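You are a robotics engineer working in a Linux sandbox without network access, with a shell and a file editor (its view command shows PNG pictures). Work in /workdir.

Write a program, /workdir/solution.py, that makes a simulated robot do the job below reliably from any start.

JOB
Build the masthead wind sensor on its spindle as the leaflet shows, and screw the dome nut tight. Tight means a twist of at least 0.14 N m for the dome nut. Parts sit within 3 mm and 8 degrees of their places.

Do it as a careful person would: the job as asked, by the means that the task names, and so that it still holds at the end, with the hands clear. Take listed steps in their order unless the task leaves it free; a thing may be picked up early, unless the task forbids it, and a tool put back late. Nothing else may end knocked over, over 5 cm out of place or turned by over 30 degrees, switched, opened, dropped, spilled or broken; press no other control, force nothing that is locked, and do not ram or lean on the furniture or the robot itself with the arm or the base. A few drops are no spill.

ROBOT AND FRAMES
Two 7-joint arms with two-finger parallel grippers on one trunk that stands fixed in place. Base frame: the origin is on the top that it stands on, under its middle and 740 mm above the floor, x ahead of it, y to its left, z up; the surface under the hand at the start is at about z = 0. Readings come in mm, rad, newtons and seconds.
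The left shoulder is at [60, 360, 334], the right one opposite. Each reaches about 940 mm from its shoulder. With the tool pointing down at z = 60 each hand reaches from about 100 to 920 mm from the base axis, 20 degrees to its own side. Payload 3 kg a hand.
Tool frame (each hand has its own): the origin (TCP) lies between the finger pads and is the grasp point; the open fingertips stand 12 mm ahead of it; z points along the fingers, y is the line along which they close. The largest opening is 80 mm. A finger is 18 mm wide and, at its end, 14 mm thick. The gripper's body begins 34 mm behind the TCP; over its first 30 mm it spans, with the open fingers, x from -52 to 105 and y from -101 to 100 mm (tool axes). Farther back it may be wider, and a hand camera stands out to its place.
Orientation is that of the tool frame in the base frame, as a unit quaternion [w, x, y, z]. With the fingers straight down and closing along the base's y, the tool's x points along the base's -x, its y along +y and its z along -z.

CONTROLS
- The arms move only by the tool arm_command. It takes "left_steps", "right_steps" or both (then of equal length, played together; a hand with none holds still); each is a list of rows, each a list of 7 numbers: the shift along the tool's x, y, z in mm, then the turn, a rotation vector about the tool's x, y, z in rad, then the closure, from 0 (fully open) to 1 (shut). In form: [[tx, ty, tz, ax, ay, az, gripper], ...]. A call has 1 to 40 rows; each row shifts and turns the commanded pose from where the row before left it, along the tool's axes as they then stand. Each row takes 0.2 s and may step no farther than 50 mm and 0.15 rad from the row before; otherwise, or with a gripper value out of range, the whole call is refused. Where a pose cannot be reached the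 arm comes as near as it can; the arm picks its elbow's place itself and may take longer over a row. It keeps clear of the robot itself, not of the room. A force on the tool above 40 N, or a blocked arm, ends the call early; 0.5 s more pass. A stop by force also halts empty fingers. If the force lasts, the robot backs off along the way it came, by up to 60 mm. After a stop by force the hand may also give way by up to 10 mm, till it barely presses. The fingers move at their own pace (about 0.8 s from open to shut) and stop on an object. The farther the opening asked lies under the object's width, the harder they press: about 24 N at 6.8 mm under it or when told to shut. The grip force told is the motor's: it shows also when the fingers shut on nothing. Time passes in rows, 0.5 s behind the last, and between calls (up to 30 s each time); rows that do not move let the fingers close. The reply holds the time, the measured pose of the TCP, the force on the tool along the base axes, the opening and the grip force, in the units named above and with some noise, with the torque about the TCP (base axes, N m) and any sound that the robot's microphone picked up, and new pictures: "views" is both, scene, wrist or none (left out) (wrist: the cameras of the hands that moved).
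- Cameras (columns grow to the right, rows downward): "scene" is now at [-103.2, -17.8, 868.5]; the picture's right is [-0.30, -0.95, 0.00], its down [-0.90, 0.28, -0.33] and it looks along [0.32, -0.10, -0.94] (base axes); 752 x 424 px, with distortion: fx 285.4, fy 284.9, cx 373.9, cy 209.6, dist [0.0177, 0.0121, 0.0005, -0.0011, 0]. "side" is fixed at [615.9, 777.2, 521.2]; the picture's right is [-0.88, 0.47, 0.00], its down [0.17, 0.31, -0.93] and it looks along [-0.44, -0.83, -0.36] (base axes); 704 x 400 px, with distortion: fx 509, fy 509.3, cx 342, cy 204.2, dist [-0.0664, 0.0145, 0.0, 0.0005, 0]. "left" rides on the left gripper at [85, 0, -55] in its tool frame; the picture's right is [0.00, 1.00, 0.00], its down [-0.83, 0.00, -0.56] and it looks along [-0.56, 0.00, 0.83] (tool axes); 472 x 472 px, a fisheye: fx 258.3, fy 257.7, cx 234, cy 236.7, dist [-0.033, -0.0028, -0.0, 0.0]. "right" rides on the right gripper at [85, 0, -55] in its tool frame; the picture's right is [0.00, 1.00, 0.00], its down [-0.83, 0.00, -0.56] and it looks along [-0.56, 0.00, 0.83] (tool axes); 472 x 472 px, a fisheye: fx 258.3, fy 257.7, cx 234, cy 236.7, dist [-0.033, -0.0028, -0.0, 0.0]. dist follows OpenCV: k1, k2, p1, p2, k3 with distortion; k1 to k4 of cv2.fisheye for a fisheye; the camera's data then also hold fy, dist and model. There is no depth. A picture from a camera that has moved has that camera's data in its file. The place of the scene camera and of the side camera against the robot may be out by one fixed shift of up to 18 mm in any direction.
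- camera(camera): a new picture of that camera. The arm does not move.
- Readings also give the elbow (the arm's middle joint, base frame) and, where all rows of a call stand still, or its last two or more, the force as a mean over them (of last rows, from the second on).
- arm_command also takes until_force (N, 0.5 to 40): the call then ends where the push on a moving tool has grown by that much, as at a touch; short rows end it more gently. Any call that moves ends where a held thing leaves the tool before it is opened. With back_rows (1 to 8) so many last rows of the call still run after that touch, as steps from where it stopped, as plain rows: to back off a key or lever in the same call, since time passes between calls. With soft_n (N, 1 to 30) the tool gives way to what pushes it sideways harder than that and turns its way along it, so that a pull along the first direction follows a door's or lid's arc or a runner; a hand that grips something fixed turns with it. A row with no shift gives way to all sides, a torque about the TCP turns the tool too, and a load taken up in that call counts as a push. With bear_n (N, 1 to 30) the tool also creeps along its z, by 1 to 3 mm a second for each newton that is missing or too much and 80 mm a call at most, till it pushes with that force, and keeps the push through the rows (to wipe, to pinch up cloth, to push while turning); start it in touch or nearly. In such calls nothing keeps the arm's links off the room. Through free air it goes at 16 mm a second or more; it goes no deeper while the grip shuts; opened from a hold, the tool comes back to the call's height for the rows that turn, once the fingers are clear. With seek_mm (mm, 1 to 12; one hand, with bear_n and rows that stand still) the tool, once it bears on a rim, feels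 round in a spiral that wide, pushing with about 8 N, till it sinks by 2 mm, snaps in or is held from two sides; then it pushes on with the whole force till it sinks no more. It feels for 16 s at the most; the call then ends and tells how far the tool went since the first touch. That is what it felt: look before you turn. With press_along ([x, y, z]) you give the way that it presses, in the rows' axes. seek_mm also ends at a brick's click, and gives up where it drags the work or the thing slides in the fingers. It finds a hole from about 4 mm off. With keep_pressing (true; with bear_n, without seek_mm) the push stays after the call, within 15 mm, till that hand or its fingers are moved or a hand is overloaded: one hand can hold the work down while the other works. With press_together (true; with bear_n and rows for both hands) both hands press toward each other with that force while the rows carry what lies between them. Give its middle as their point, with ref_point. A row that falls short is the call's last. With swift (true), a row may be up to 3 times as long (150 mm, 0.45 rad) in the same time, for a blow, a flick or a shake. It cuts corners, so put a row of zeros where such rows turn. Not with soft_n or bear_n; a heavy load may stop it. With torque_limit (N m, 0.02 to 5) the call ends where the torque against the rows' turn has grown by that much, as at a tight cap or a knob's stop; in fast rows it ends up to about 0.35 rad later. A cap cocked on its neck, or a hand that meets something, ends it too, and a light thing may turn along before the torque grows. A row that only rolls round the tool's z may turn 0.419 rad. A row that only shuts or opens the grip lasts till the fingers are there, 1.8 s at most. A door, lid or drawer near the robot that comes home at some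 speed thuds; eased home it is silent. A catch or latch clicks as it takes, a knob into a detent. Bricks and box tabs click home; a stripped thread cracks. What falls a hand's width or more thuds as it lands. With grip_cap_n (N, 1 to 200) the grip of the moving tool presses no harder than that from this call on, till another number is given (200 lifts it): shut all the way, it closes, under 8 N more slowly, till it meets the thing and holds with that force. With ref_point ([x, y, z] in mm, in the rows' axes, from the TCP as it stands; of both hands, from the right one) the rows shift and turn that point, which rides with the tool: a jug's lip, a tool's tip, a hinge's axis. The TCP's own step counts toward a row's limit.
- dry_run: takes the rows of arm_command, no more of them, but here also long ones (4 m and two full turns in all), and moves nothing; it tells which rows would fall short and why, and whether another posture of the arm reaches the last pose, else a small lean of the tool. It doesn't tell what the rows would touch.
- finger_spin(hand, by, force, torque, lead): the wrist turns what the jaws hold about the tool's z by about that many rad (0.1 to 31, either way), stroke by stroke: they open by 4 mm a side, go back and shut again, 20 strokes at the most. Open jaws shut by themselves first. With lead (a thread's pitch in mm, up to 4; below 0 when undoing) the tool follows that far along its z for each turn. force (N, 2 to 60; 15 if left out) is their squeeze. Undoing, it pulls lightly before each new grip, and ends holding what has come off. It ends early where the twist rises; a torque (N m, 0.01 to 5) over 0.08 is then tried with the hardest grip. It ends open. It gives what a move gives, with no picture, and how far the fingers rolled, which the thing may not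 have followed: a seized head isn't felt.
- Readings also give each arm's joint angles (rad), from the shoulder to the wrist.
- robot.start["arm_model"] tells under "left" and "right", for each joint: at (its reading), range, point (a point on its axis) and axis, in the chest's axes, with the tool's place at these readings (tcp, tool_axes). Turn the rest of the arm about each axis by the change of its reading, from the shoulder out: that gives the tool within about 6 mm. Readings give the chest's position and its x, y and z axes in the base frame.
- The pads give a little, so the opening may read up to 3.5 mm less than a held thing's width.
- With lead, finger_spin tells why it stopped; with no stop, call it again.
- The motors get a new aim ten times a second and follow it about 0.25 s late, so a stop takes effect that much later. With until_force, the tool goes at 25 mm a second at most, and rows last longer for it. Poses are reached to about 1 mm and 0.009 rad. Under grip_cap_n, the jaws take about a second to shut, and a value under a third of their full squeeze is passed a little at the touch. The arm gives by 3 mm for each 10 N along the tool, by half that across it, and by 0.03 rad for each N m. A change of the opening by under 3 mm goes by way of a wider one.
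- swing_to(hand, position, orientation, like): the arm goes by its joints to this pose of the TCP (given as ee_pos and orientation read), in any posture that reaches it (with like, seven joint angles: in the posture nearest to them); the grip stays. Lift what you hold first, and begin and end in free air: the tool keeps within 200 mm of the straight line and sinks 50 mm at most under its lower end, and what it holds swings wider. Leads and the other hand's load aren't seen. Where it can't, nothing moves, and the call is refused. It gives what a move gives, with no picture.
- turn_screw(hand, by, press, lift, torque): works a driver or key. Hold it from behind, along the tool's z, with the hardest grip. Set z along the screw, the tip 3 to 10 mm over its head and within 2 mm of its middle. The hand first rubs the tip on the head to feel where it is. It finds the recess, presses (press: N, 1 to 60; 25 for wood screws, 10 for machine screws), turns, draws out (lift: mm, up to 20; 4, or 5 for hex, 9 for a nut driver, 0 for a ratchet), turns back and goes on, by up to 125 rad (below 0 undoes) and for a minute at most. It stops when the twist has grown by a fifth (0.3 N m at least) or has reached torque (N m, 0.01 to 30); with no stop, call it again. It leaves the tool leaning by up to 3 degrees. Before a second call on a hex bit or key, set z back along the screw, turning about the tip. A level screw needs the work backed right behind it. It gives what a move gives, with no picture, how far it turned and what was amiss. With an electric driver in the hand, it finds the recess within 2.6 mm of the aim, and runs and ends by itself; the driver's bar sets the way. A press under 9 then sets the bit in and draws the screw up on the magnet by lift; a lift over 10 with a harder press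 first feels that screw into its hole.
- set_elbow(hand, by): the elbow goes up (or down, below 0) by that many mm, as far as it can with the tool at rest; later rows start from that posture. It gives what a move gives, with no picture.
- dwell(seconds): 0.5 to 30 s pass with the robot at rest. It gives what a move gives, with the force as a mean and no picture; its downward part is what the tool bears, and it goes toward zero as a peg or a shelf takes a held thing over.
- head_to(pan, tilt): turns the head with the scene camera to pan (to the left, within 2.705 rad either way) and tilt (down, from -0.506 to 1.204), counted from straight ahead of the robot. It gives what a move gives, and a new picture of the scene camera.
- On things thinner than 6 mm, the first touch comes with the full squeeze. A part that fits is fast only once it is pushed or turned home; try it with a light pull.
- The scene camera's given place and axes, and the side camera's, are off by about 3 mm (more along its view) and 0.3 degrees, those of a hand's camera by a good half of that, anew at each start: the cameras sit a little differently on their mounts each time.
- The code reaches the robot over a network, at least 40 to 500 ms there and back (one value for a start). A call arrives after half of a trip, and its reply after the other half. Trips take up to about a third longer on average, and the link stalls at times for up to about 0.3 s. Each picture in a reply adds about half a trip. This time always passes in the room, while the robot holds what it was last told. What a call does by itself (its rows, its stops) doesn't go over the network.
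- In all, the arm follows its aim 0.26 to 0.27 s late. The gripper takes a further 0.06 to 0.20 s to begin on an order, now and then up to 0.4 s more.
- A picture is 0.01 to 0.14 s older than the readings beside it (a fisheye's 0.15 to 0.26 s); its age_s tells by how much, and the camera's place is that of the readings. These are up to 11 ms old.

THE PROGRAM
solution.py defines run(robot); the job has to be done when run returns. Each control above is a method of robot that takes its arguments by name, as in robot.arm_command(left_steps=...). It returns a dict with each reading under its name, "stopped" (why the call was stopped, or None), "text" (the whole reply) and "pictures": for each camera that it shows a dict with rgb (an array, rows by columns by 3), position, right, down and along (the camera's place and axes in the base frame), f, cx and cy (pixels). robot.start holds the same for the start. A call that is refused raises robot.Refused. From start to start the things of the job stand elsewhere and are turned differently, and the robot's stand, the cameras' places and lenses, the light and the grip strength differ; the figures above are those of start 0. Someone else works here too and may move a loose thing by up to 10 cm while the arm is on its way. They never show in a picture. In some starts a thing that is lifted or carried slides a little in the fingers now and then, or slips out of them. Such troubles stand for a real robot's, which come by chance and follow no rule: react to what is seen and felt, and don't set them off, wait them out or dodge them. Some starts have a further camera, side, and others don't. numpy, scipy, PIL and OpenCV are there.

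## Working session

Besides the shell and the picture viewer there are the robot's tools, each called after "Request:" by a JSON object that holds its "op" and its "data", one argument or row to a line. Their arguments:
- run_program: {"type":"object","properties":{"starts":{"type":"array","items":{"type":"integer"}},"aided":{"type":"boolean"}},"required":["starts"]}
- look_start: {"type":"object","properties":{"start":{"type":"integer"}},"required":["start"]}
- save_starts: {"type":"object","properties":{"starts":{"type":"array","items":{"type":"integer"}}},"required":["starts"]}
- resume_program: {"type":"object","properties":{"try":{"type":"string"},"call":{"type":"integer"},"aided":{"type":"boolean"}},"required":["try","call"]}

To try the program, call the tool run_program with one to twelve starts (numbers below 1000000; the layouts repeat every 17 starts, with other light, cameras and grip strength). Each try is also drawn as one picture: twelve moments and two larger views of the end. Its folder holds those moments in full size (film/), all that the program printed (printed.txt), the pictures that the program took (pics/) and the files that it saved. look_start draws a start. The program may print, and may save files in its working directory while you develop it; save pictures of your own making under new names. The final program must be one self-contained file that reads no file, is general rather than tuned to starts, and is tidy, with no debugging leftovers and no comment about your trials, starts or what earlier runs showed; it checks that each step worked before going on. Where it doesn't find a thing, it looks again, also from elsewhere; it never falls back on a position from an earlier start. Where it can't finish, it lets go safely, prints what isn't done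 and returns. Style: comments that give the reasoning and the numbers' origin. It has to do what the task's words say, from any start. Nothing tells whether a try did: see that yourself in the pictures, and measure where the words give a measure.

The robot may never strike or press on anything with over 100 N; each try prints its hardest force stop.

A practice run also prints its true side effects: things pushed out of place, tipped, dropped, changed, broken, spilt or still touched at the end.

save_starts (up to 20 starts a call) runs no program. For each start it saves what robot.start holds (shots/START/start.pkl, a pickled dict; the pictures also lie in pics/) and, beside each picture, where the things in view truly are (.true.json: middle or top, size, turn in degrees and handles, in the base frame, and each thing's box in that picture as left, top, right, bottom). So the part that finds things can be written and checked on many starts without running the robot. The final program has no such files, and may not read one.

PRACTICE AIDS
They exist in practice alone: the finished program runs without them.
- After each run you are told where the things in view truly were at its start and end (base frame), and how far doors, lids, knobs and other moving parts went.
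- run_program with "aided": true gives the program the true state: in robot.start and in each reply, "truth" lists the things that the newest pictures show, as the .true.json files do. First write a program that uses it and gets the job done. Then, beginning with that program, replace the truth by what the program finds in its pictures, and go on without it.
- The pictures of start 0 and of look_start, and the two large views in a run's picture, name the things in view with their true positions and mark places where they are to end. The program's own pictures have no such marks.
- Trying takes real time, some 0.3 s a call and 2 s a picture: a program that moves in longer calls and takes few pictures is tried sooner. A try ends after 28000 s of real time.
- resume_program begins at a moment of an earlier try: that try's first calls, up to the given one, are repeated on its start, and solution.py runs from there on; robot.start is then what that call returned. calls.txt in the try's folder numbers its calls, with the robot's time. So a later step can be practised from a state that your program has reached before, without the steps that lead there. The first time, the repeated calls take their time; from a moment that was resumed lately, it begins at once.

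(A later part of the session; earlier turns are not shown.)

```bash
cd /workdir; cat src/h_job.py
```

```text
# ---------------------------------------------------------------------------------------------
# The job. The leaflet's order is that of KIT. Seen from above it has the fin to the robot's left,
# the nose to its right, and one cup arm toward it.
# ---------------------------------------------------------------------------------------------
# Heights of the round parts' undersides; the nut's when it is screwed down on the cup hub's boss.
SEATS = {'vane hub': HOUSING_TOP, 'spacer collar': HOUSING_TOP + HUB_HEIGHT,
         'cup hub': HOUSING_TOP + HUB_HEIGHT + COLLAR_HEIGHT, 'dome nut': 136.5}
THREAD = 8.5            # mm over its seat, 3 mm under the spindle's top, the nut meets its thread
NUT_HOLD = 18.5         # the TCP over its underside: the fingertips then just clear the cups
PITCH = 1.25            # mm that the nut sinks in a turn
TWIST = 0.28            # N m: twice what the job asks, since the wrist reads it only to 0.03
HUB_OF = {'nose weight': 'vane hub', 'tail fin': 'vane hub', 'cup arm': 'cup hub'}


def socket_pose(hub, k):
    """The pose of an arm in socket k, on its hub. The peg bottoms with the bar 1 mm over the deck."""
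    return turn(EZ, 360 * k / SOCKETS[hub.kind]) @ shift(SOCKET_RADIUS, 0, HUB_DECK + 1)


def nearest(poses, T):
    return min(poses, key=lambda other: apart(other, T))


def cheapest_grasps(stations, count):
    return list({id(s.grasp): s.grasp for s in stations}.values())[:count]


class Builder(Handler):
    def __init__(self, robot):
        super().__init__(robot)
        self.headings = {'vane hub': 90, 'cup hub': 180}        # of the fin, and of one cup arm
        self.twist = None                                       # with which the nut was tightened

    # -- where things go ----------------------------------------------------------------------
    def seat_of(self, kind, yaw):
        return shift(*self.base[:2, 3], SEATS[kind]) @ turn(EZ, yaw)

    def arms_on(self, hub):
        return [p for p in self.parts.values() if p.mounted and p.hub is hub]

    def free_sockets(self, part):
        hub = self.parts[HUB_OF[part.kind]]
        return [hub.T @ socket_pose(hub, k) for k in set(range(SOCKETS[hub.kind])) - {p.socket for p in self.arms_on(hub)}]

    def places_for(self, part):
        """The (pose, cost) in which the part may be mounted."""
        if part.kind in SOCKETS:
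            return [(self.seat_of(part.kind, self.headings[part.kind] + a), 0) for a in range(0, 360, 360 // SOCKETS[part.kind])]
        if part.kind in ROUND:
            return [(up(THREAD * (part.kind == 'dome nut')) @ self.seat_of(part.kind, a), 0) for a in range(0, 360, 40)]
        free = self.free_sockets(part)
        if part.kind == 'nose weight':
            free = [max(free, key=lambda T: abs(wrap(heading(T[:3, 0]) - self.headings['vane hub'])))]
        return [(T, 0) for T in free]

    def on_spindle(self, part):
        return part.T is not None and part.T[2, 3] > HOUSING_TOP - 5 and norm((part.T - self.base)[:2, 3]) < 30

    def settings(self, part, places, grasps=None, arms=None):
        """The ways to come straight down to these places, from where the part is 25 mm clear of the spindle's top."""
        rise = SPINDLE_TOP + 25 - apply(places[0][0], part.shape.corners)[:, 2].min()
        grasps = [g for g in grasps_of(part.kind) if g.final] if grasps is None else grasps
        return self.stations(part, grasps, places, rise, HUB_OF.get(part.kind), arms)

    def picks(self, part):
        lie = [(part.T, 0)]
        return self.settings(part, lie) if self.on_spindle(part) else self.stations(part, grasps_of(part.kind), lie)

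    def plan_mount(self, part):
        picks, places = self.picks(part), self.places_for(part)
        # An upright round part can be put down and taken anew; the others may have to change hands.
        if part.kind in ROUND and part.T[2, 2] > 0.8:
            return self.carry(picks, self.settings(part, places, cheapest_grasps([p for p in picks if p.grasp.final], 24)))
        settings = self.settings(part, places)
        return self.carry(picks, settings) or self.relay(picks, settings)

    def plan_aside(self, part):
        """A plan to move the part to open bench: if possible to lie there in its usual way, even if it must change hands for that."""
        picks, rests = self.picks(part), RESTS[part.kind][part.kind == 'tail fin':]     # the fin doesn't go back into its rack
        if not picks:
            return None
        held, usual = cheapest_grasps(picks, 8), self.spare_places(part, [(rests[0], 0)])
        return (self.carry(picks, self.stations(part, held, usual, HOVER))
                or self.relay(picks, self.stations(part, [g for g in grasps_of(part.kind) if g.final], usual, HOVER))
                or self.carry(picks, self.stations(part, held, self.spare_places(part, [(rest, 0) for rest in rests[1:]]), HOVER)))

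    def hemmed_in(self, part):
        """Whether the arms that are mounted before this part will bar the hands' way to it."""
        earlier = KIT[:KIT.index(part.name)]
        if 'nose weight' not in earlier or norm(part.middle - self.base[:3, 3]) > 280:
            return False
        self.room.put('rotors', np.vstack([points for hub, points in self.reserved.items() if hub in earlier]), 4)
        free = any(self.works(pick) for pick in self.picks(part)[:10] if pick.cost < 4)
        self.room.forget('rotors')
        return not free

    def choose_heading(self):
        """The vane turns freely. It is built as the leaflet has it, unless no hand could bring the
        long fin from its rack into a socket on that side."""
        hub, nose, fin = (self.parts[name] for name in KIT[:3])
        lie, wish = (hub.T, nose.T), self.headings['vane hub']
        for off in (0, -20, 20, -40, 40, -70, 70, 180, -110, 110, 0):
            self.headings['vane hub'] = wish + off
            for part in (hub, nose):
                self.record(part, self.places_for(part)[0][0])
            plan = self.plan_mount(fin)
            for part, T in zip((hub, nose), lie):
                part.mounted = False
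                self.set_part(part, T)
            if plan:
                break

    def reserve(self):
        """The vane is reckoned to turn by 15 degrees while it is built, the cup wheel by any angle."""
        vane = [(kind, self.headings['vane hub'] + a + off) for kind, a in (('nose weight', 180), ('tail fin', 0)) for off in (-15, 0, 15)]
        for hub, arms in (('vane hub', vane), ('cup hub', [('cup arm', a) for a in range(0, 360, 30)])):
            self.reserved[hub] = np.vstack([apply(self.seat_of(hub, a) @ socket_pose(self.parts[hub], 0), SHAPES[kind].cloud[::2]) for kind, a in arms])

    def record(self, part, T):
        """Note the part as mounted at pose T."""
        part.mounted = True
        self.set_part(part, T)
        if part.kind in HUB_OF:
            hub = part.hub = self.parts[HUB_OF[part.kind]]
            part.seated = inv(hub.T) @ T
            part.socket = min(range(SOCKETS[hub.kind]), key=lambda k: apart(socket_pose(hub, k), part.seated)[0])

    # -- measuring on the spindle -------------------------------------------------------------
    def measure_rotors(self, views):
        """The hubs turn freely, at any touch. Each is fitted together with the arms that it carries."""
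        held = [(a.part.shape, a.T @ a.held) for a in self.arms if a.part]
        for hub in (self.parts[kind] for kind in SOCKETS if self.parts[kind].mounted):
            arms, yaw, sigma = self.arms_on(hub), heading(hub.T[:3, 0]), (0.3, 0.3, 0.5, 0.3, 0.3, 5)
            shape = Shape(*hub.shape.solids, *[solid.moved(p.seated) for p in arms for solid in p.shape.solids])
            shape.mid, blockers = hub.shape.mid, self.blockers(hub, *arms) + held
            T, score = fit(shape, self.seat_of(hub.kind, yaw), views, sigma, COARSE + FINE, blockers)
            if score < 0.55 or not arms:
                turns = np.arange(0, 360 if arms else 360 / SOCKETS[hub.kind], 10)
                turned, better = best_fit(shape, [self.seat_of(hub.kind, yaw + a) for a in turns], views, sigma, blockers, COARSE[1:])
                if better > score + 0.03:
                    T, score = turned, better
            print('rotor', hub.name, diff(T, hub.T), round(heading(T[:3, 0]), 1), round(score, 2))  #D
            if score > SEEN:
                self.set_part(hub, T)
                for p in arms:
                    self.set_part(p, T @ p.seated)

    def review(self, part, views):
        """Look for the part in its place. Seen there it is `sure`; seated within the job's 3 mm and 8 degrees, it is mounted."""
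        part.mounted = False
        if part.kind in HUB_OF:
            places = self.free_sockets(part)
        else:       # a round part is in place at any heading
            places = [self.seat_of(part.kind, 0 if part.T is None else heading(part.T[:3, 0]))]
        T, score = best_fit(part.shape, [up(h) @ place for place in places for h in (0, 5, 10)], views, (1, 1, 3, 4, 4, 4), self.blockers(part))
        off, turned = min(apart(T, place) for place in places)
        print('placed', part.name, diff(T, nearest(places, T)), round(score, 2)); snap(self, 'placed', views, [(part.shape, T)])  #D
        part.sure = score > SEEN
        if part.sure:
            self.set_part(part, T)
            if off < 2.5 and turned < 8:        # half a millimetre is left for the measurement
                self.record(part, T)

    def look_over(self, part):
        """Review the part in two pictures from the side, taken for that purpose."""
        point = self.seat_of(HUB_OF.get(part.kind, part.kind), 0)[:3, 3] + 15 * EZ
        views = self.close_ups(point, (28, 15), ('spindle', *(p.name for p in self.parts.values() if self.on_spindle(p))))
        self.measure_rotors(views)
        self.review(part, views)

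    # -- mounting -----------------------------------------------------------------------------
    def approach(self, setting):
        """Hold the part over its place. The other hand's camera goes where it sees the part's foot
        past the working hand, at right angles to that hand's own camera; a bar is best seen from its side."""
        worker, part, T = setting.arm, setting.arm.part, setting.away @ setting.T
        point, tool = T[:3, 3], T @ setting.grasp.T
        keys, own = apply(T, part.shape.cloud[norm(part.shape.cloud, axis=1) < 25][::4]), (tool @ CAMERA)[:3, 3] - point

        def rate(a, e, d, r):
            eye = (eye_pose(point, a, e, d, r) @ CAMERA)[:3, 3]
            return (4 * hand_hides(tool, worker.opening, eye, keys, 2).mean() + 3 * (1 - np.sin(rad(angle(eye - point, own))))
                    + d / 80 + abs(e - 25) / 40 + 2 * (part.kind in HUB_OF) * abs(unit(eye - point) @ T[:3, 0]))
        worker.exit = None
        self.park(worker.other)
        self.reach(worker, setting.q, tool)
        path = self.stroke(worker, worker.q, setting.T @ setting.grasp.T)
        if path is None:
            raise Setback(f'the {worker.name} arm cannot go down from this posture')
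        worker.claim = np.vstack([path[::max(1, len(path) // 3)], path[-1]])
        self.room.put(part.name, np.vstack([apply(G, part.shape.cloud) for G in np.linspace(T, setting.T, 4)]), 10)
        found = self.vantage(worker.other, point, rate, (160, 210, 270, 340), ('spindle', part.name))
        self.room.forget(part.name)
        worker.claim = None
        if not found:
            raise Setback('no place to watch from')

    def lower(self, arm, place):
        """Lower the held part until it bears. If that is on a rim, it feels round for the way in. True if it gets there."""
        def height():
            return (arm.T @ arm.held)[2, 3] - place[2, 3]
        # Over 5 N a bar begins to pivot in the fingers; a bore rubs on the spindle with as much.
        push = 5 if arm.part.kind in (*HUB_OF, 'dome nut') else 12
        self.move(arm, up(-3) @ place @ inv(arm.held), step=4, until_force=push - 1)
        print('down', arm.part.name, diff(arm.T @ arm.held, place), arm.force)  #D
        touch = height()
        if touch > 2:
            self.command(arm, [[0.] * 6 + [arm.closure]] * 4, bear_n=push, seek_mm=3, press_along=(-arm.T[2, :3]).tolist())
            arm.aim = arm.T
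            if 2 < height() < touch - 2:        # it is in, but one such call goes only so far
                self.move(arm, up(-3 - height()) @ arm.aim, step=4, until_force=push - 1)
            print('sought', arm.part.name, diff(arm.T @ arm.held, place), arm.force)  #D
        return height() < 2.5

    def insert(self, part, setting):
        """Line the held part up over its place in both hands' pictures, and lower it into that place.
        It is measured well above it: lower down, black on black leaves no edges to go by."""
        arm = setting.arm
        self.approach(setting)
        for _ in range(4):
            views, place = self.pictures(arm, arm.other), setting.T
            self.measure_held(arm, views)
            if part.kind in HUB_OF:
                self.measure_rotors(views)
                place = nearest(self.free_sockets(part), place)
            tool = place @ inv(arm.held)
            if part.kind == 'dome nut' and (angle(tool[:3, 2], -EZ) > 5 or norm((tool - place)[:2, 3]) > 2):
                raise Setback('the dome nut sits askew in the fingers')
            off, turned = apart(tool, setting.T @ setting.grasp.T)
            if off > 4 or turned > 7:       # it has slid, or the hub has turned: the way that was checked no longer holds
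                anew = self.settings(part, self.places_for(part), [setting.grasp._replace(T=inv(arm.held))], [arm])
                setting = next(filter(self.works, anew[:10]), None)
                print('replanned', round(off, 1), round(turned, 1), setting is not None)  #D
                if setting is None:
                    raise Setback(f'the {part.name} cannot be mounted as it is held now')
                self.approach(setting)
                continue
            arm.exit = setting.away @ tool
            self.glide(arm, arm.exit, until_force=GUARD)
            if self.lower(arm, place):
                return
            self.glide(arm, up(arm.exit[2, 3] - arm.aim[2, 3]) @ arm.aim, step=8)
        raise Setback(f'the {part.name} does not go into its place')

    def release(self, arm, part):
        """Let go, and check the part and its neighbours on the hub: the next ring will lock them in."""
        self.let_go(arm)
        part.sure = False
        self.back_out(arm)
        views = self.pictures(arm, arm.other)
        self.measure_rotors(views)
        for p in [part] + [p for p in self.parts.values() if p.mounted and part.kind in HUB_OF and HUB_OF.get(p.kind) == HUB_OF[part.kind]]:
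            self.review(p, views)
            p.sure = p.mounted      # else it gets a closer look before it is touched

    def make_way(self, part):
        """The part can't be mounted from where it lies: move it, or the neighbour that bars the way."""
        mover, plan = part, self.plan_aside(part)
        near = [p for p in self.loose_parts() if p is not part and p.T is not None and norm(p.middle - part.middle) < 130]
        for other in sorted(near, key=lambda p: norm(p.middle - part.middle)) if plan is None else ():
            self.room.forget(other.name)
            bars = any(map(self.works, self.picks(part)[:10]))
            self.set_part(other, other.T)
            mover, plan = other, self.plan_aside(other) if bars else None
            if plan:
                break
        if plan:
            self.fetch(mover, plan)
            return self.set_down(plan.setting)
        plan = self.plan_shove(part) if part.kind != 'tail fin' else None
        if plan is None:
            raise Setback(f'no hand gets at the {part.name}')
        self.shove(part, *plan)

    def clear(self, part):
        """One step toward having the part where it can be taken up in its turn. True once it is."""
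        if not part.sure:
            self.locate(part)
        if not self.hemmed_in(part):
            return True
        self.make_way(part)
        return False

    def mount(self, part):
        """One step toward mounting the part. True once it is mounted. One that hangs in its place
        without being seated is taken out and put in anew."""
        if not part.sure and (part.T is None or self.on_spindle(part)):
            self.look_over(part)
            if part.mounted:
                return True
        if not part.sure:
            self.locate(part)
        if part.kind == 'dome nut' and self.on_spindle(part):
            return True
        plan = self.plan_mount(part)
        if plan is None:
            self.make_way(part)
            return False
        print('plan', part.name, plan.pick.arm.name, round(plan.pick.cost, 1), plan.setting.arm.name, round(plan.setting.cost, 1))  #D
        self.fetch(part, plan)
        self.insert(part, plan.setting)
        if part.kind != 'dome nut':
            self.release(plan.setting.arm, part)
        return part.mounted or part.kind == 'dome nut'

    # -- the nut ------------------------------------------------------------------------------
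    def run_down(self, arm):
        """Spin the nut until it binds. After each turn the hand is set square on the spindle again."""
        for _ in range(10):     # it takes 6 turns
            reply = self.note(self.robot.finger_spin(hand=arm.name, by=6.3, force=15, torque=0.2, lead=PITCH), arm)
            show(self, arm, 'spin'); print(reply['fingers rolled'], truth_of(self, 'dome nut'), truth_of(self, 'cup hub'), truth_of(self, 'vane hub'))  #D
            arm.closure = 1 - arm.opening / 80
            square = shift(*self.base[:2, 3], max(arm.T[2, 3], SEATS['dome nut'] + NUT_HOLD + 1)) @ turn(EZ, heading(-arm.T[:3, 0])) @ DOWN
            arm.exit = up(HOVER) @ square
            self.glide(arm, square)
            if reply['stopped']:
                return
        raise Setback('the dome nut does not bind')

    def tighten(self, arm):
        """Turn on by feel. The last of the turn adds up to 0.1 N m for each step of 1.5 degrees."""
        opening = arm.opening
        for _ in range(4):
            if self.stroke(arm, arm.q, arm.aim @ turn(EZ, 30)) is None:
                self.glide(arm, arm.aim @ turn(EZ, -60))
            self.grip(arm, 0)
            twists = []
            while len(twists) < 20 and max(twists, default=0) < TWIST:
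                self.move(arm, arm.aim @ turn(EZ, 1.5))
                twists.append(abs(arm.torque[2]))
            print('twists', twists, truth_of(self, 'dome nut'), truth_of(self, 'cup hub'), truth_of(self, 'vane hub'))  #D
            self.grip(arm, opening)
            if twists[-1] >= TWIST:
                return twists[-1]
        raise Setback('the dome nut does not get tight')

    def fasten(self, nut):
        """One step toward having the nut screwed down and tight. True once it is."""
        if not self.mount(nut):
            return False
        arm = next((a for a in self.arms if a.part is nut), None)
        if arm is None:     # it was let go on its thread
            pick = next(filter(self.works, self.picks(nut)[:10]), None)
            if pick is None:
                raise Setback('no hand gets at the dome nut')
            arm = pick.arm
            self.take(nut, pick)
        self.robot.last and checkpoint(self, 'nut_on')  #D
        self.park(arm.other)
        arm.part, nut.mounted, nut.sure = None, False, False
        self.set_part(nut, up(THREAD / 2) @ self.seat_of(nut.kind, 0))
        self.run_down(arm)
        twist = self.tighten(arm)
        self.robot.last and checkpoint(self, 'tight')  #D
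        self.back_out(arm)
        self.look_over(nut)
        if nut.mounted:
            self.twist = twist
        return nut.mounted

    # -- the whole job ------------------------------------------------------------------------
    def recover(self):
        """Get both hands out of tight places, and free them."""
        for arm in sorted(self.arms, key=lambda a: a.part is not None):
            arm.claim = None
            if arm.exit is not None:
                if arm.part is None:
                    self.grip(arm, max(arm.opening, min(arm.width + 2 * PLAY, 80 * (1 - arm.closure) + 2 * PLAY)))
                goal, arm.exit = arm.exit, None
                self.move(arm, goal, step=8)
        for arm in self.arms:
            if arm.part:
                self.lay_down(arm)

    def persist(self, step, *args, tries=10):
        """Repeat the step until it returns true. After a setback, things are put in order first."""
        for _ in range(tries):
            try:
                self.recover()
                if step(*args):
                    return True
            except (Setback, self.robot.Refused) as setback:
                print(f'Setback: {setback}.')
        return False

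    def prepare(self):
        """Make sure of every part, and move those that the half-built sensor would bar the way to.
        What fails here isn't final: with fewer things on the bench it may still work in the part's turn."""
        for part in self.parts.values():
            self.persist(lambda: part.sure or self.locate(part), tries=2)
        if self.parts['tail fin'].sure:
            self.choose_heading()
        self.reserve()
        for part in self.parts.values():
            if part.T is not None:
                self.persist(self.clear, part, tries=5)
        self.robot.last and (checkpoint(self, 'prepared'), flush('prepared'))  #D

    def assemble(self):
        """Always the first part that is loose: one that was mounted may have been knocked out again."""
        for _ in range(2 * len(KIT)):
            part = self.loose_parts()[0]
            if part.kind == 'dome nut':
                return self.persist(self.fasten, part)
            if not self.persist(self.mount, part):
                break
            self.robot.last and (checkpoint(self, part.name.replace(' ', '')), flush(part.name.replace(' ', '')))  #D
        return False

    def withdraw(self):
        for arm in self.arms:
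            self.park(arm)
        return True


def run(robot):
    builder = Builder(robot)
    try:
        if builder.persist(builder.survey, tries=3):
            builder.robot.last and checkpoint(builder, 'survey')  #D
            builder.prepare()
            builder.assemble()
    finally:
        clear = builder.persist(builder.withdraw, tries=4)
    undone = ([f'mounting the {p.name}' for p in builder.loose_parts()]
              + ['tightening the dome nut'] * (builder.twist is None) + ['taking the hands away'] * (not clear))
    print('Not done: ' + ', '.join(undone) if undone else f'The sensor is built; the dome nut is tight at {builder.twist:.2f} N m.')
```

```bash
cd /workdir; cat src/a_geom.py src/b_shapes.py
```

```text
import collections
import functools
import heapq

import cv2
import numpy as np
from scipy.spatial import cKDTree
from scipy.spatial.transform import Rotation

# ---------------------------------------------------------------------------------------------
# Poses: 4 x 4 matrices, in mm and rad
# ---------------------------------------------------------------------------------------------
rad, deg, norm = np.radians, np.degrees, np.linalg.norm
EX, EY, EZ = np.eye(3)


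def unit(v):
    v = np.asarray(v, float)
    return v / (norm(v, axis=-1, keepdims=True) + 1e-12)


def rot(v):
    return cv2.Rodrigues(np.asarray(v, float))[0]


def rotvec(R):
    return Rotation.from_matrix(R).as_rotvec()


def pose(R, p=(0, 0, 0)):
    T = np.eye(4)
    T[:3, :3], T[:3, 3] = R, p
    return T


def shift(x, y, z):
    return pose(np.eye(3), (x, y, z))


def up(height):
    return shift(0, 0, height)


def turn(axis, degrees):
    return pose(rot(np.asarray(axis, float) * rad(degrees)))


def twist(v):
    return pose(rot(v[3:]), v[:3])


def inv(T):
    return pose(T[:3, :3].T, -T[:3, :3].T @ T[:3, 3])


def apply(T, points):
    return np.asarray(points, float) @ T[:3, :3].T + T[:3, 3]


def heading(v):
    return deg(np.arctan2(v[1], v[0]))


def wrap(a, period=360.):
    return (a + period / 2) % period - period / 2


def angle(a, b):
    return deg(np.arccos(np.clip(unit(a) @ unit(b), -1, 1)))


def swivel(a, b):
    """The smallest turn that takes direction a to direction b."""
    return turn(unit(np.cross(a, b) + 1e-9 * EX), angle(a, b))


def apart(A, B, point=(0, 0, 0)):
    """How far a point of a thing lies apart in two poses (mm), and the angle between them (degrees)."""
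    return norm(apply(A, point) - apply(B, point)), deg(norm(rotvec(A[:3, :3].T @ B[:3, :3])))


def about(point, T):
    return shift(*point) @ T @ shift(*-np.asarray(point, float))


def box_cloud(x, y, z, step):
    grid = [np.linspace(a, b, max(2, int(np.ceil((b - a) / step)) + 1)) for a, b in (x, y, z)]
    P = np.stack(np.meshgrid(*grid, indexing='ij'), -1)
    inner = np.zeros(P.shape[:3], bool)
    inner[1:-1, 1:-1, 1:-1] = True
    return P[~inner]


def tube_cloud(a, b, radius, step):
    a, b = np.asarray(a, float), np.asarray(b, float)
    R = swivel(EZ, b - a)[:3, :3]

    def ring(r):
        t = np.linspace(0, 2 * np.pi, max(4, int(np.ceil(2 * np.pi * r / step))), endpoint=False)
        return r * np.c_[np.cos(t), np.sin(t), 0 * t] @ R.T
    wall = [ring(radius) + c for c in np.linspace(a, b, int(np.ceil(norm(b - a) / step)) + 1)]
    return np.vstack(wall + [ring(r) + c for r in np.arange(radius - step, 0, -step) for c in (a, b)])


# ---------------------------------------------------------------------------------------------
# Shapes: each thing is a few convex solids. Their edges are fitted to the pictures, and points
# on their skins are what the hands keep clear of.
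# ---------------------------------------------------------------------------------------------
class Solid:
    """A convex solid lofted through rings of points. One ring alone is an outline on a face."""

    def __init__(self, rings, colour=None, crease=25):
        rings = np.asarray(rings, float)
        count, after = rings.shape[1], np.roll(rings, -1, 1)
        self.rings, self.colour, self.crease = rings, colour, crease
        self.corners, self.flat = rings.reshape(-1, 3), len(rings) == 1
        mid = self.corners.mean(0)
        cap = unit(np.cross(rings[0] - rings[0].mean(0), after[0] - rings[0].mean(0)).sum(0))
        if self.flat:
            a, b = rings[0], after[0]
            n1 = n2 = np.tile(cap, (count, 1))
            outward = unit(np.cross(b - a, cap))
        else:
            side = unit(np.cross(after[1:] - rings[:-1], rings[1:] - after[:-1]))
            side *= np.sign(((rings[:-1] - mid) * side).sum(-1))[..., None]
            cap = cap * np.sign((rings[0, 0] - mid) @ cap)
            faces = np.concatenate([np.tile(cap, (1, count, 1)), side, np.tile(-cap, (1, count, 1))])
            a, b, n1, n2 = [np.concatenate(pair).reshape(-1, 3) for pair in (
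                (rings, rings[:-1]), (after, rings[1:]), (faces[:-1], side), (faces[1:], np.roll(side, 1, 1)))]
            outward = unit(n1 + n2)
            self.normals = np.vstack([side.reshape(-1, 3), cap, -cap])
            self.offsets = (self.normals * np.vstack([rings[:-1].reshape(-1, 3), rings[0, 0], rings[-1, 0]])).sum(1)
            self.mid, self.reach = mid, norm(self.corners - mid, axis=1).max()
        # A sample every 1.5 mm is one every 3 px in a close picture.
        length = norm(b - a, axis=1)
        n = np.maximum(1, np.round(length / 1.5)).astype(int)
        i = np.repeat(np.arange(len(n)), n)
        along = (np.arange(len(i)) - np.repeat(np.cumsum(n) - n, n) + 0.5) / n[i]
        sharp = self.flat | ((n1 * n2).sum(1) < np.cos(rad(crease)))
        self.samples = (a[i] + (b - a)[i] * along[:, None], ((b - a) / n[:, None])[i], n1[i], n2[i], outward[i],
                        sharp[i], np.full(len(i), self.flat and colour == 'hole'))

    def moved(self, T):
        return Solid(apply(T, self.rings), self.colour, self.crease)

    def hides(self, eye, points):
        hidden = np.zeros(len(points), bool)
        if self.flat:
            return hidden
        near = np.flatnonzero(norm(np.cross(unit(points - eye), self.mid - eye), axis=1) < self.reach)
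        a = points[near] @ self.normals.T - self.offsets + 0.05
        b = self.normals @ eye - self.offsets + 0.05
        t = a / (a - b + 1e-12)
        enter = np.where((a > 0) & (b <= 0), t, 0).max(1, initial=0)
        leave = np.where((a <= 0) & (b > 0), t, 1).min(1, initial=1)
        hidden[near] = (enter < leave) & ~((a > 0) & (b > 0)).any(1)
        return hidden


def block(x, y, z, colour):
    return Solid([[(x[0], y[0], h), (x[1], y[0], h), (x[1], y[1], h), (x[0], y[1], h)] for h in z], colour)


def lathe(profile, colour, T=np.eye(4), sides=36, crease=25):
    a = np.arange(sides) * 2 * np.pi / sides
    return Solid(apply(T, [np.c_[r * np.cos(a), r * np.sin(a), np.full(sides, h)] for r, h in profile]), colour, crease)


class Shape:
    def __init__(self, *solids):
        self.solids = solids
        self.points, self.step, self.n1, self.n2, self.outward, self.sharp, self.hole = [
            np.concatenate(c) for c in zip(*(s.samples for s in solids))]
        self.owner = np.concatenate([np.full(len(s.samples[0]), i) for i, s in enumerate(solids)])
        self.corners = np.vstack([s.corners for s in solids])
        self.mid = (self.corners.min(0) + self.corners.max(0)) / 2
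        skin = np.vstack([self.corners, self.points])
        self.cloud = skin[np.unique(np.round(skin / 3), axis=0, return_index=True)[1]]

    def edges_seen(self, eye):
        """The samples on the contour, and on creases whose two faces both show."""
        to_eye = unit(eye - self.points)
        f1, f2 = (self.n1 * to_eye).sum(1), (self.n2 * to_eye).sum(1)
        i = np.flatnonzero(((f1 > 0) != (f2 > 0)) | (self.sharp & (f1 > 0.15) & (f2 > 0.15)))
        for k, solid in enumerate(self.solids):
            i = i[(self.owner[i] == k) | ~solid.hides(eye, self.points[i])]
        return i


# The kit's sizes, measured in close pictures. A round part has its origin in the middle of its
# underside. A pegged part has it at the root of its peg, with x along its bar and z up, so that
# it is seated when its origin lies in the mouth of a socket.
HUB_RADIUS, HUB_DECK, HUB_HEIGHT, COLLAR_HEIGHT = 21.5, 19.7, 28.8, 16.
SOCKET_RADIUS = 13.7          # from the spindle to the middle of a socket
PEG_LENGTH = 14.
HOUSING_TOP, SPINDLE_TOP = 62., 148.
CUP_MIDDLE = np.array([42.75, 3.85, 4.1])
CUP_RADIUS = 19.


def hub_shape(sockets, colour):
    mouth = [(SOCKET_RADIUS + x, y, HUB_DECK) for x, y in ((-5.8, -4.9), (5.8, -4.9), (5.8, 4.9), (-5.8, 4.9))]
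    return Shape(lathe([(HUB_RADIUS, 0), (HUB_RADIUS, HUB_DECK)], colour),
                 lathe([(7.7, HUB_DECK), (7.7, HUB_HEIGHT)], colour, sides=24),
                 lathe([(4.2, HUB_HEIGHT)], 'hole', sides=16), lathe([(4.6, 0)], 'hole', turn(EX, 180), sides=16),
                 *[Solid([apply(turn(EZ, 360 * k / sockets), mouth)], 'hole') for k in range(sockets)])


def cup_shape():
    T = shift(*CUP_MIDDLE) @ turn(EX, -90)      # the cup opens toward the part's y
    a = rad([84, 70, 56, 42, 28, 14, 0])
    return Shape(block((-4.4, 24.5), (-3.6, 3.6), (0, 7.7), 'black'), block((-4.4, 4.4), (-3.6, 3.6), (-14, 0), 'black'),
                 lathe(CUP_RADIUS * np.c_[np.cos(a), -np.sin(a)], 'black', T, sides=30), lathe([(17.3, 0)], 'hole', T))


def nose_shape():
    bullet = [(7.2, 25.9), (7.3, 28.4), (7.2, 40.2), (4.5, 46.9), (1.7, 52.3)]
    return Shape(block((-4.4, 25.9), (-4, 4), (0, 7.2), 'grey'), block((-4.4, 4.4), (-4, 4), (-14.4, 0), 'grey'),
                 lathe(bullet, 'yellow', shift(0, 0, 3.5) @ turn(EY, 90), sides=20, crease=50))


def fin_shape():
    blade = [(70.5, -2.7), (112.2, -18.6), (120.9, -18.6), (120.9, 37), (108.5, 37), (70.5, 9)]
    return Shape(block((-4.4, 76.3), (-4, 4), (0, 7), 'orange'), block((-4.4, 4.4), (-4, 4), (-14.4, 0), 'orange'),
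                 Solid([[(x, y, z) for x, z in blade] for y in (-1.2, 1.2)], 'orange'))


SHAPES = {
    'vane hub': hub_shape(2, 'grey'), 'cup hub': hub_shape(3, 'black'),
    'nose weight': nose_shape(), 'tail fin': fin_shape(), 'cup arm': cup_shape(),
    'spacer collar': Shape(lathe([(18.9, 0), (18.9, COLLAR_HEIGHT)], 'blue'), lathe([(4.2, COLLAR_HEIGHT)], 'hole', sides=16),
                           lathe([(4.2, 0)], 'hole', turn(EX, 180), sides=16)),
    'dome nut': Shape(lathe([(18.2, 0), (18.2, 12.5), (15.1, 17.9)], 'white'), lathe([(4.2, 0)], 'hole', turn(EX, 180), sides=16)),
}
ROUND = ('vane hub', 'spacer collar', 'cup hub', 'dome nut')
SOCKETS = {'vane hub': 2, 'cup hub': 3}
BASE = Shape(Solid([[(x, y, 4.7) for x, y in ((-42, -50), (42, -50), (42, 50), (-42, 50))]]),
             lathe([(18.2, 36.5), (19.2, 37.5), (19.2, HOUSING_TOP - 1.8), (17.7, HOUSING_TOP - 0.3)], 'white', crease=60),
             lathe([(3.95, HOUSING_TOP), (3.95, SPINDLE_TOP - 1.5), (3.1, SPINDLE_TOP - 0.2)], 'grey', sides=20, crease=80))
# The two wooden racks, and the leaflet: a 420 mm wide sheet that leans back by 30 degrees on its prop.
RACKS = [Shape(block((-11, 11), (-half, half), (0, 22), 'wood')) for half in (50, 80)]
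LEAFLET = Shape(Solid([[(0, y, 0), (193, y, 0), (152, y, 263)] for y in (-210, 210)], 'paper'))


def lying(shape, R):
    """The pose in which a shape, turned by R, rests on the bench with its middle over the origin."""
    return shift(*-apply(R, shape.mid)[:2], -apply(R, shape.corners)[:, 2].min()) @ R


# The ways in which each part comes to rest, the usual one first. The fin's is in its rack.
RESTS = {kind: [lying(SHAPES[kind], R) for R in turns] for kind, turns in {
    'vane hub': (turn(EX, 0), turn(EX, 180), turn(EX, 147), turn(EX, 90)),
    'cup hub': (turn(EX, 0), turn(EX, 180), turn(EX, 147), turn(EX, 90)),
    'spacer collar': (turn(EX, 0), turn(EX, 90)),
    'dome nut': (turn(EX, 0), turn(EX, 180), turn(EX, 90)),
    'cup arm': (turn(EY, -14) @ turn(EX, 88), turn(EX, -90)),
    'nose weight': (turn(EY, 16.5), turn(EY, -6) @ turn(EX, 90), turn(EY, -6) @ turn(EX, -90)),
    'tail fin': (turn(EY, 2.3), turn(EX, 90), turn(EX, -90))}.items()}
RESTS['tail fin'][0][2, 3] = 26.7


def laid_flat(kind, T):
    """Pose T, put into the way of resting that is nearest to it."""
    mid, upright = SHAPES[kind].mid, T[2, :3]
    if kind in ROUND:       # only the slant of its axis counts
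        rest = min(RESTS[kind], key=lambda R: abs(R[2, 2] - upright[2]))
        upright = np.r_[unit(upright[:2] + 1e-9) * norm(rest[2, :2]), rest[2, 2]]
    else:
        rest = min(RESTS[kind], key=lambda R: angle(R[2, :3], upright))
        upright = rest[2, :3]
    R = swivel(T[:3, :3] @ upright, EZ) @ pose(T[:3, :3])
    return shift(*apply(T, mid)[:2], apply(rest, mid)[2]) @ R @ shift(*-mid)


def socket_turns(kind, T):
    return [T @ turn(EZ, a) for a in range(0, 360 // SOCKETS[kind], 20)]
```

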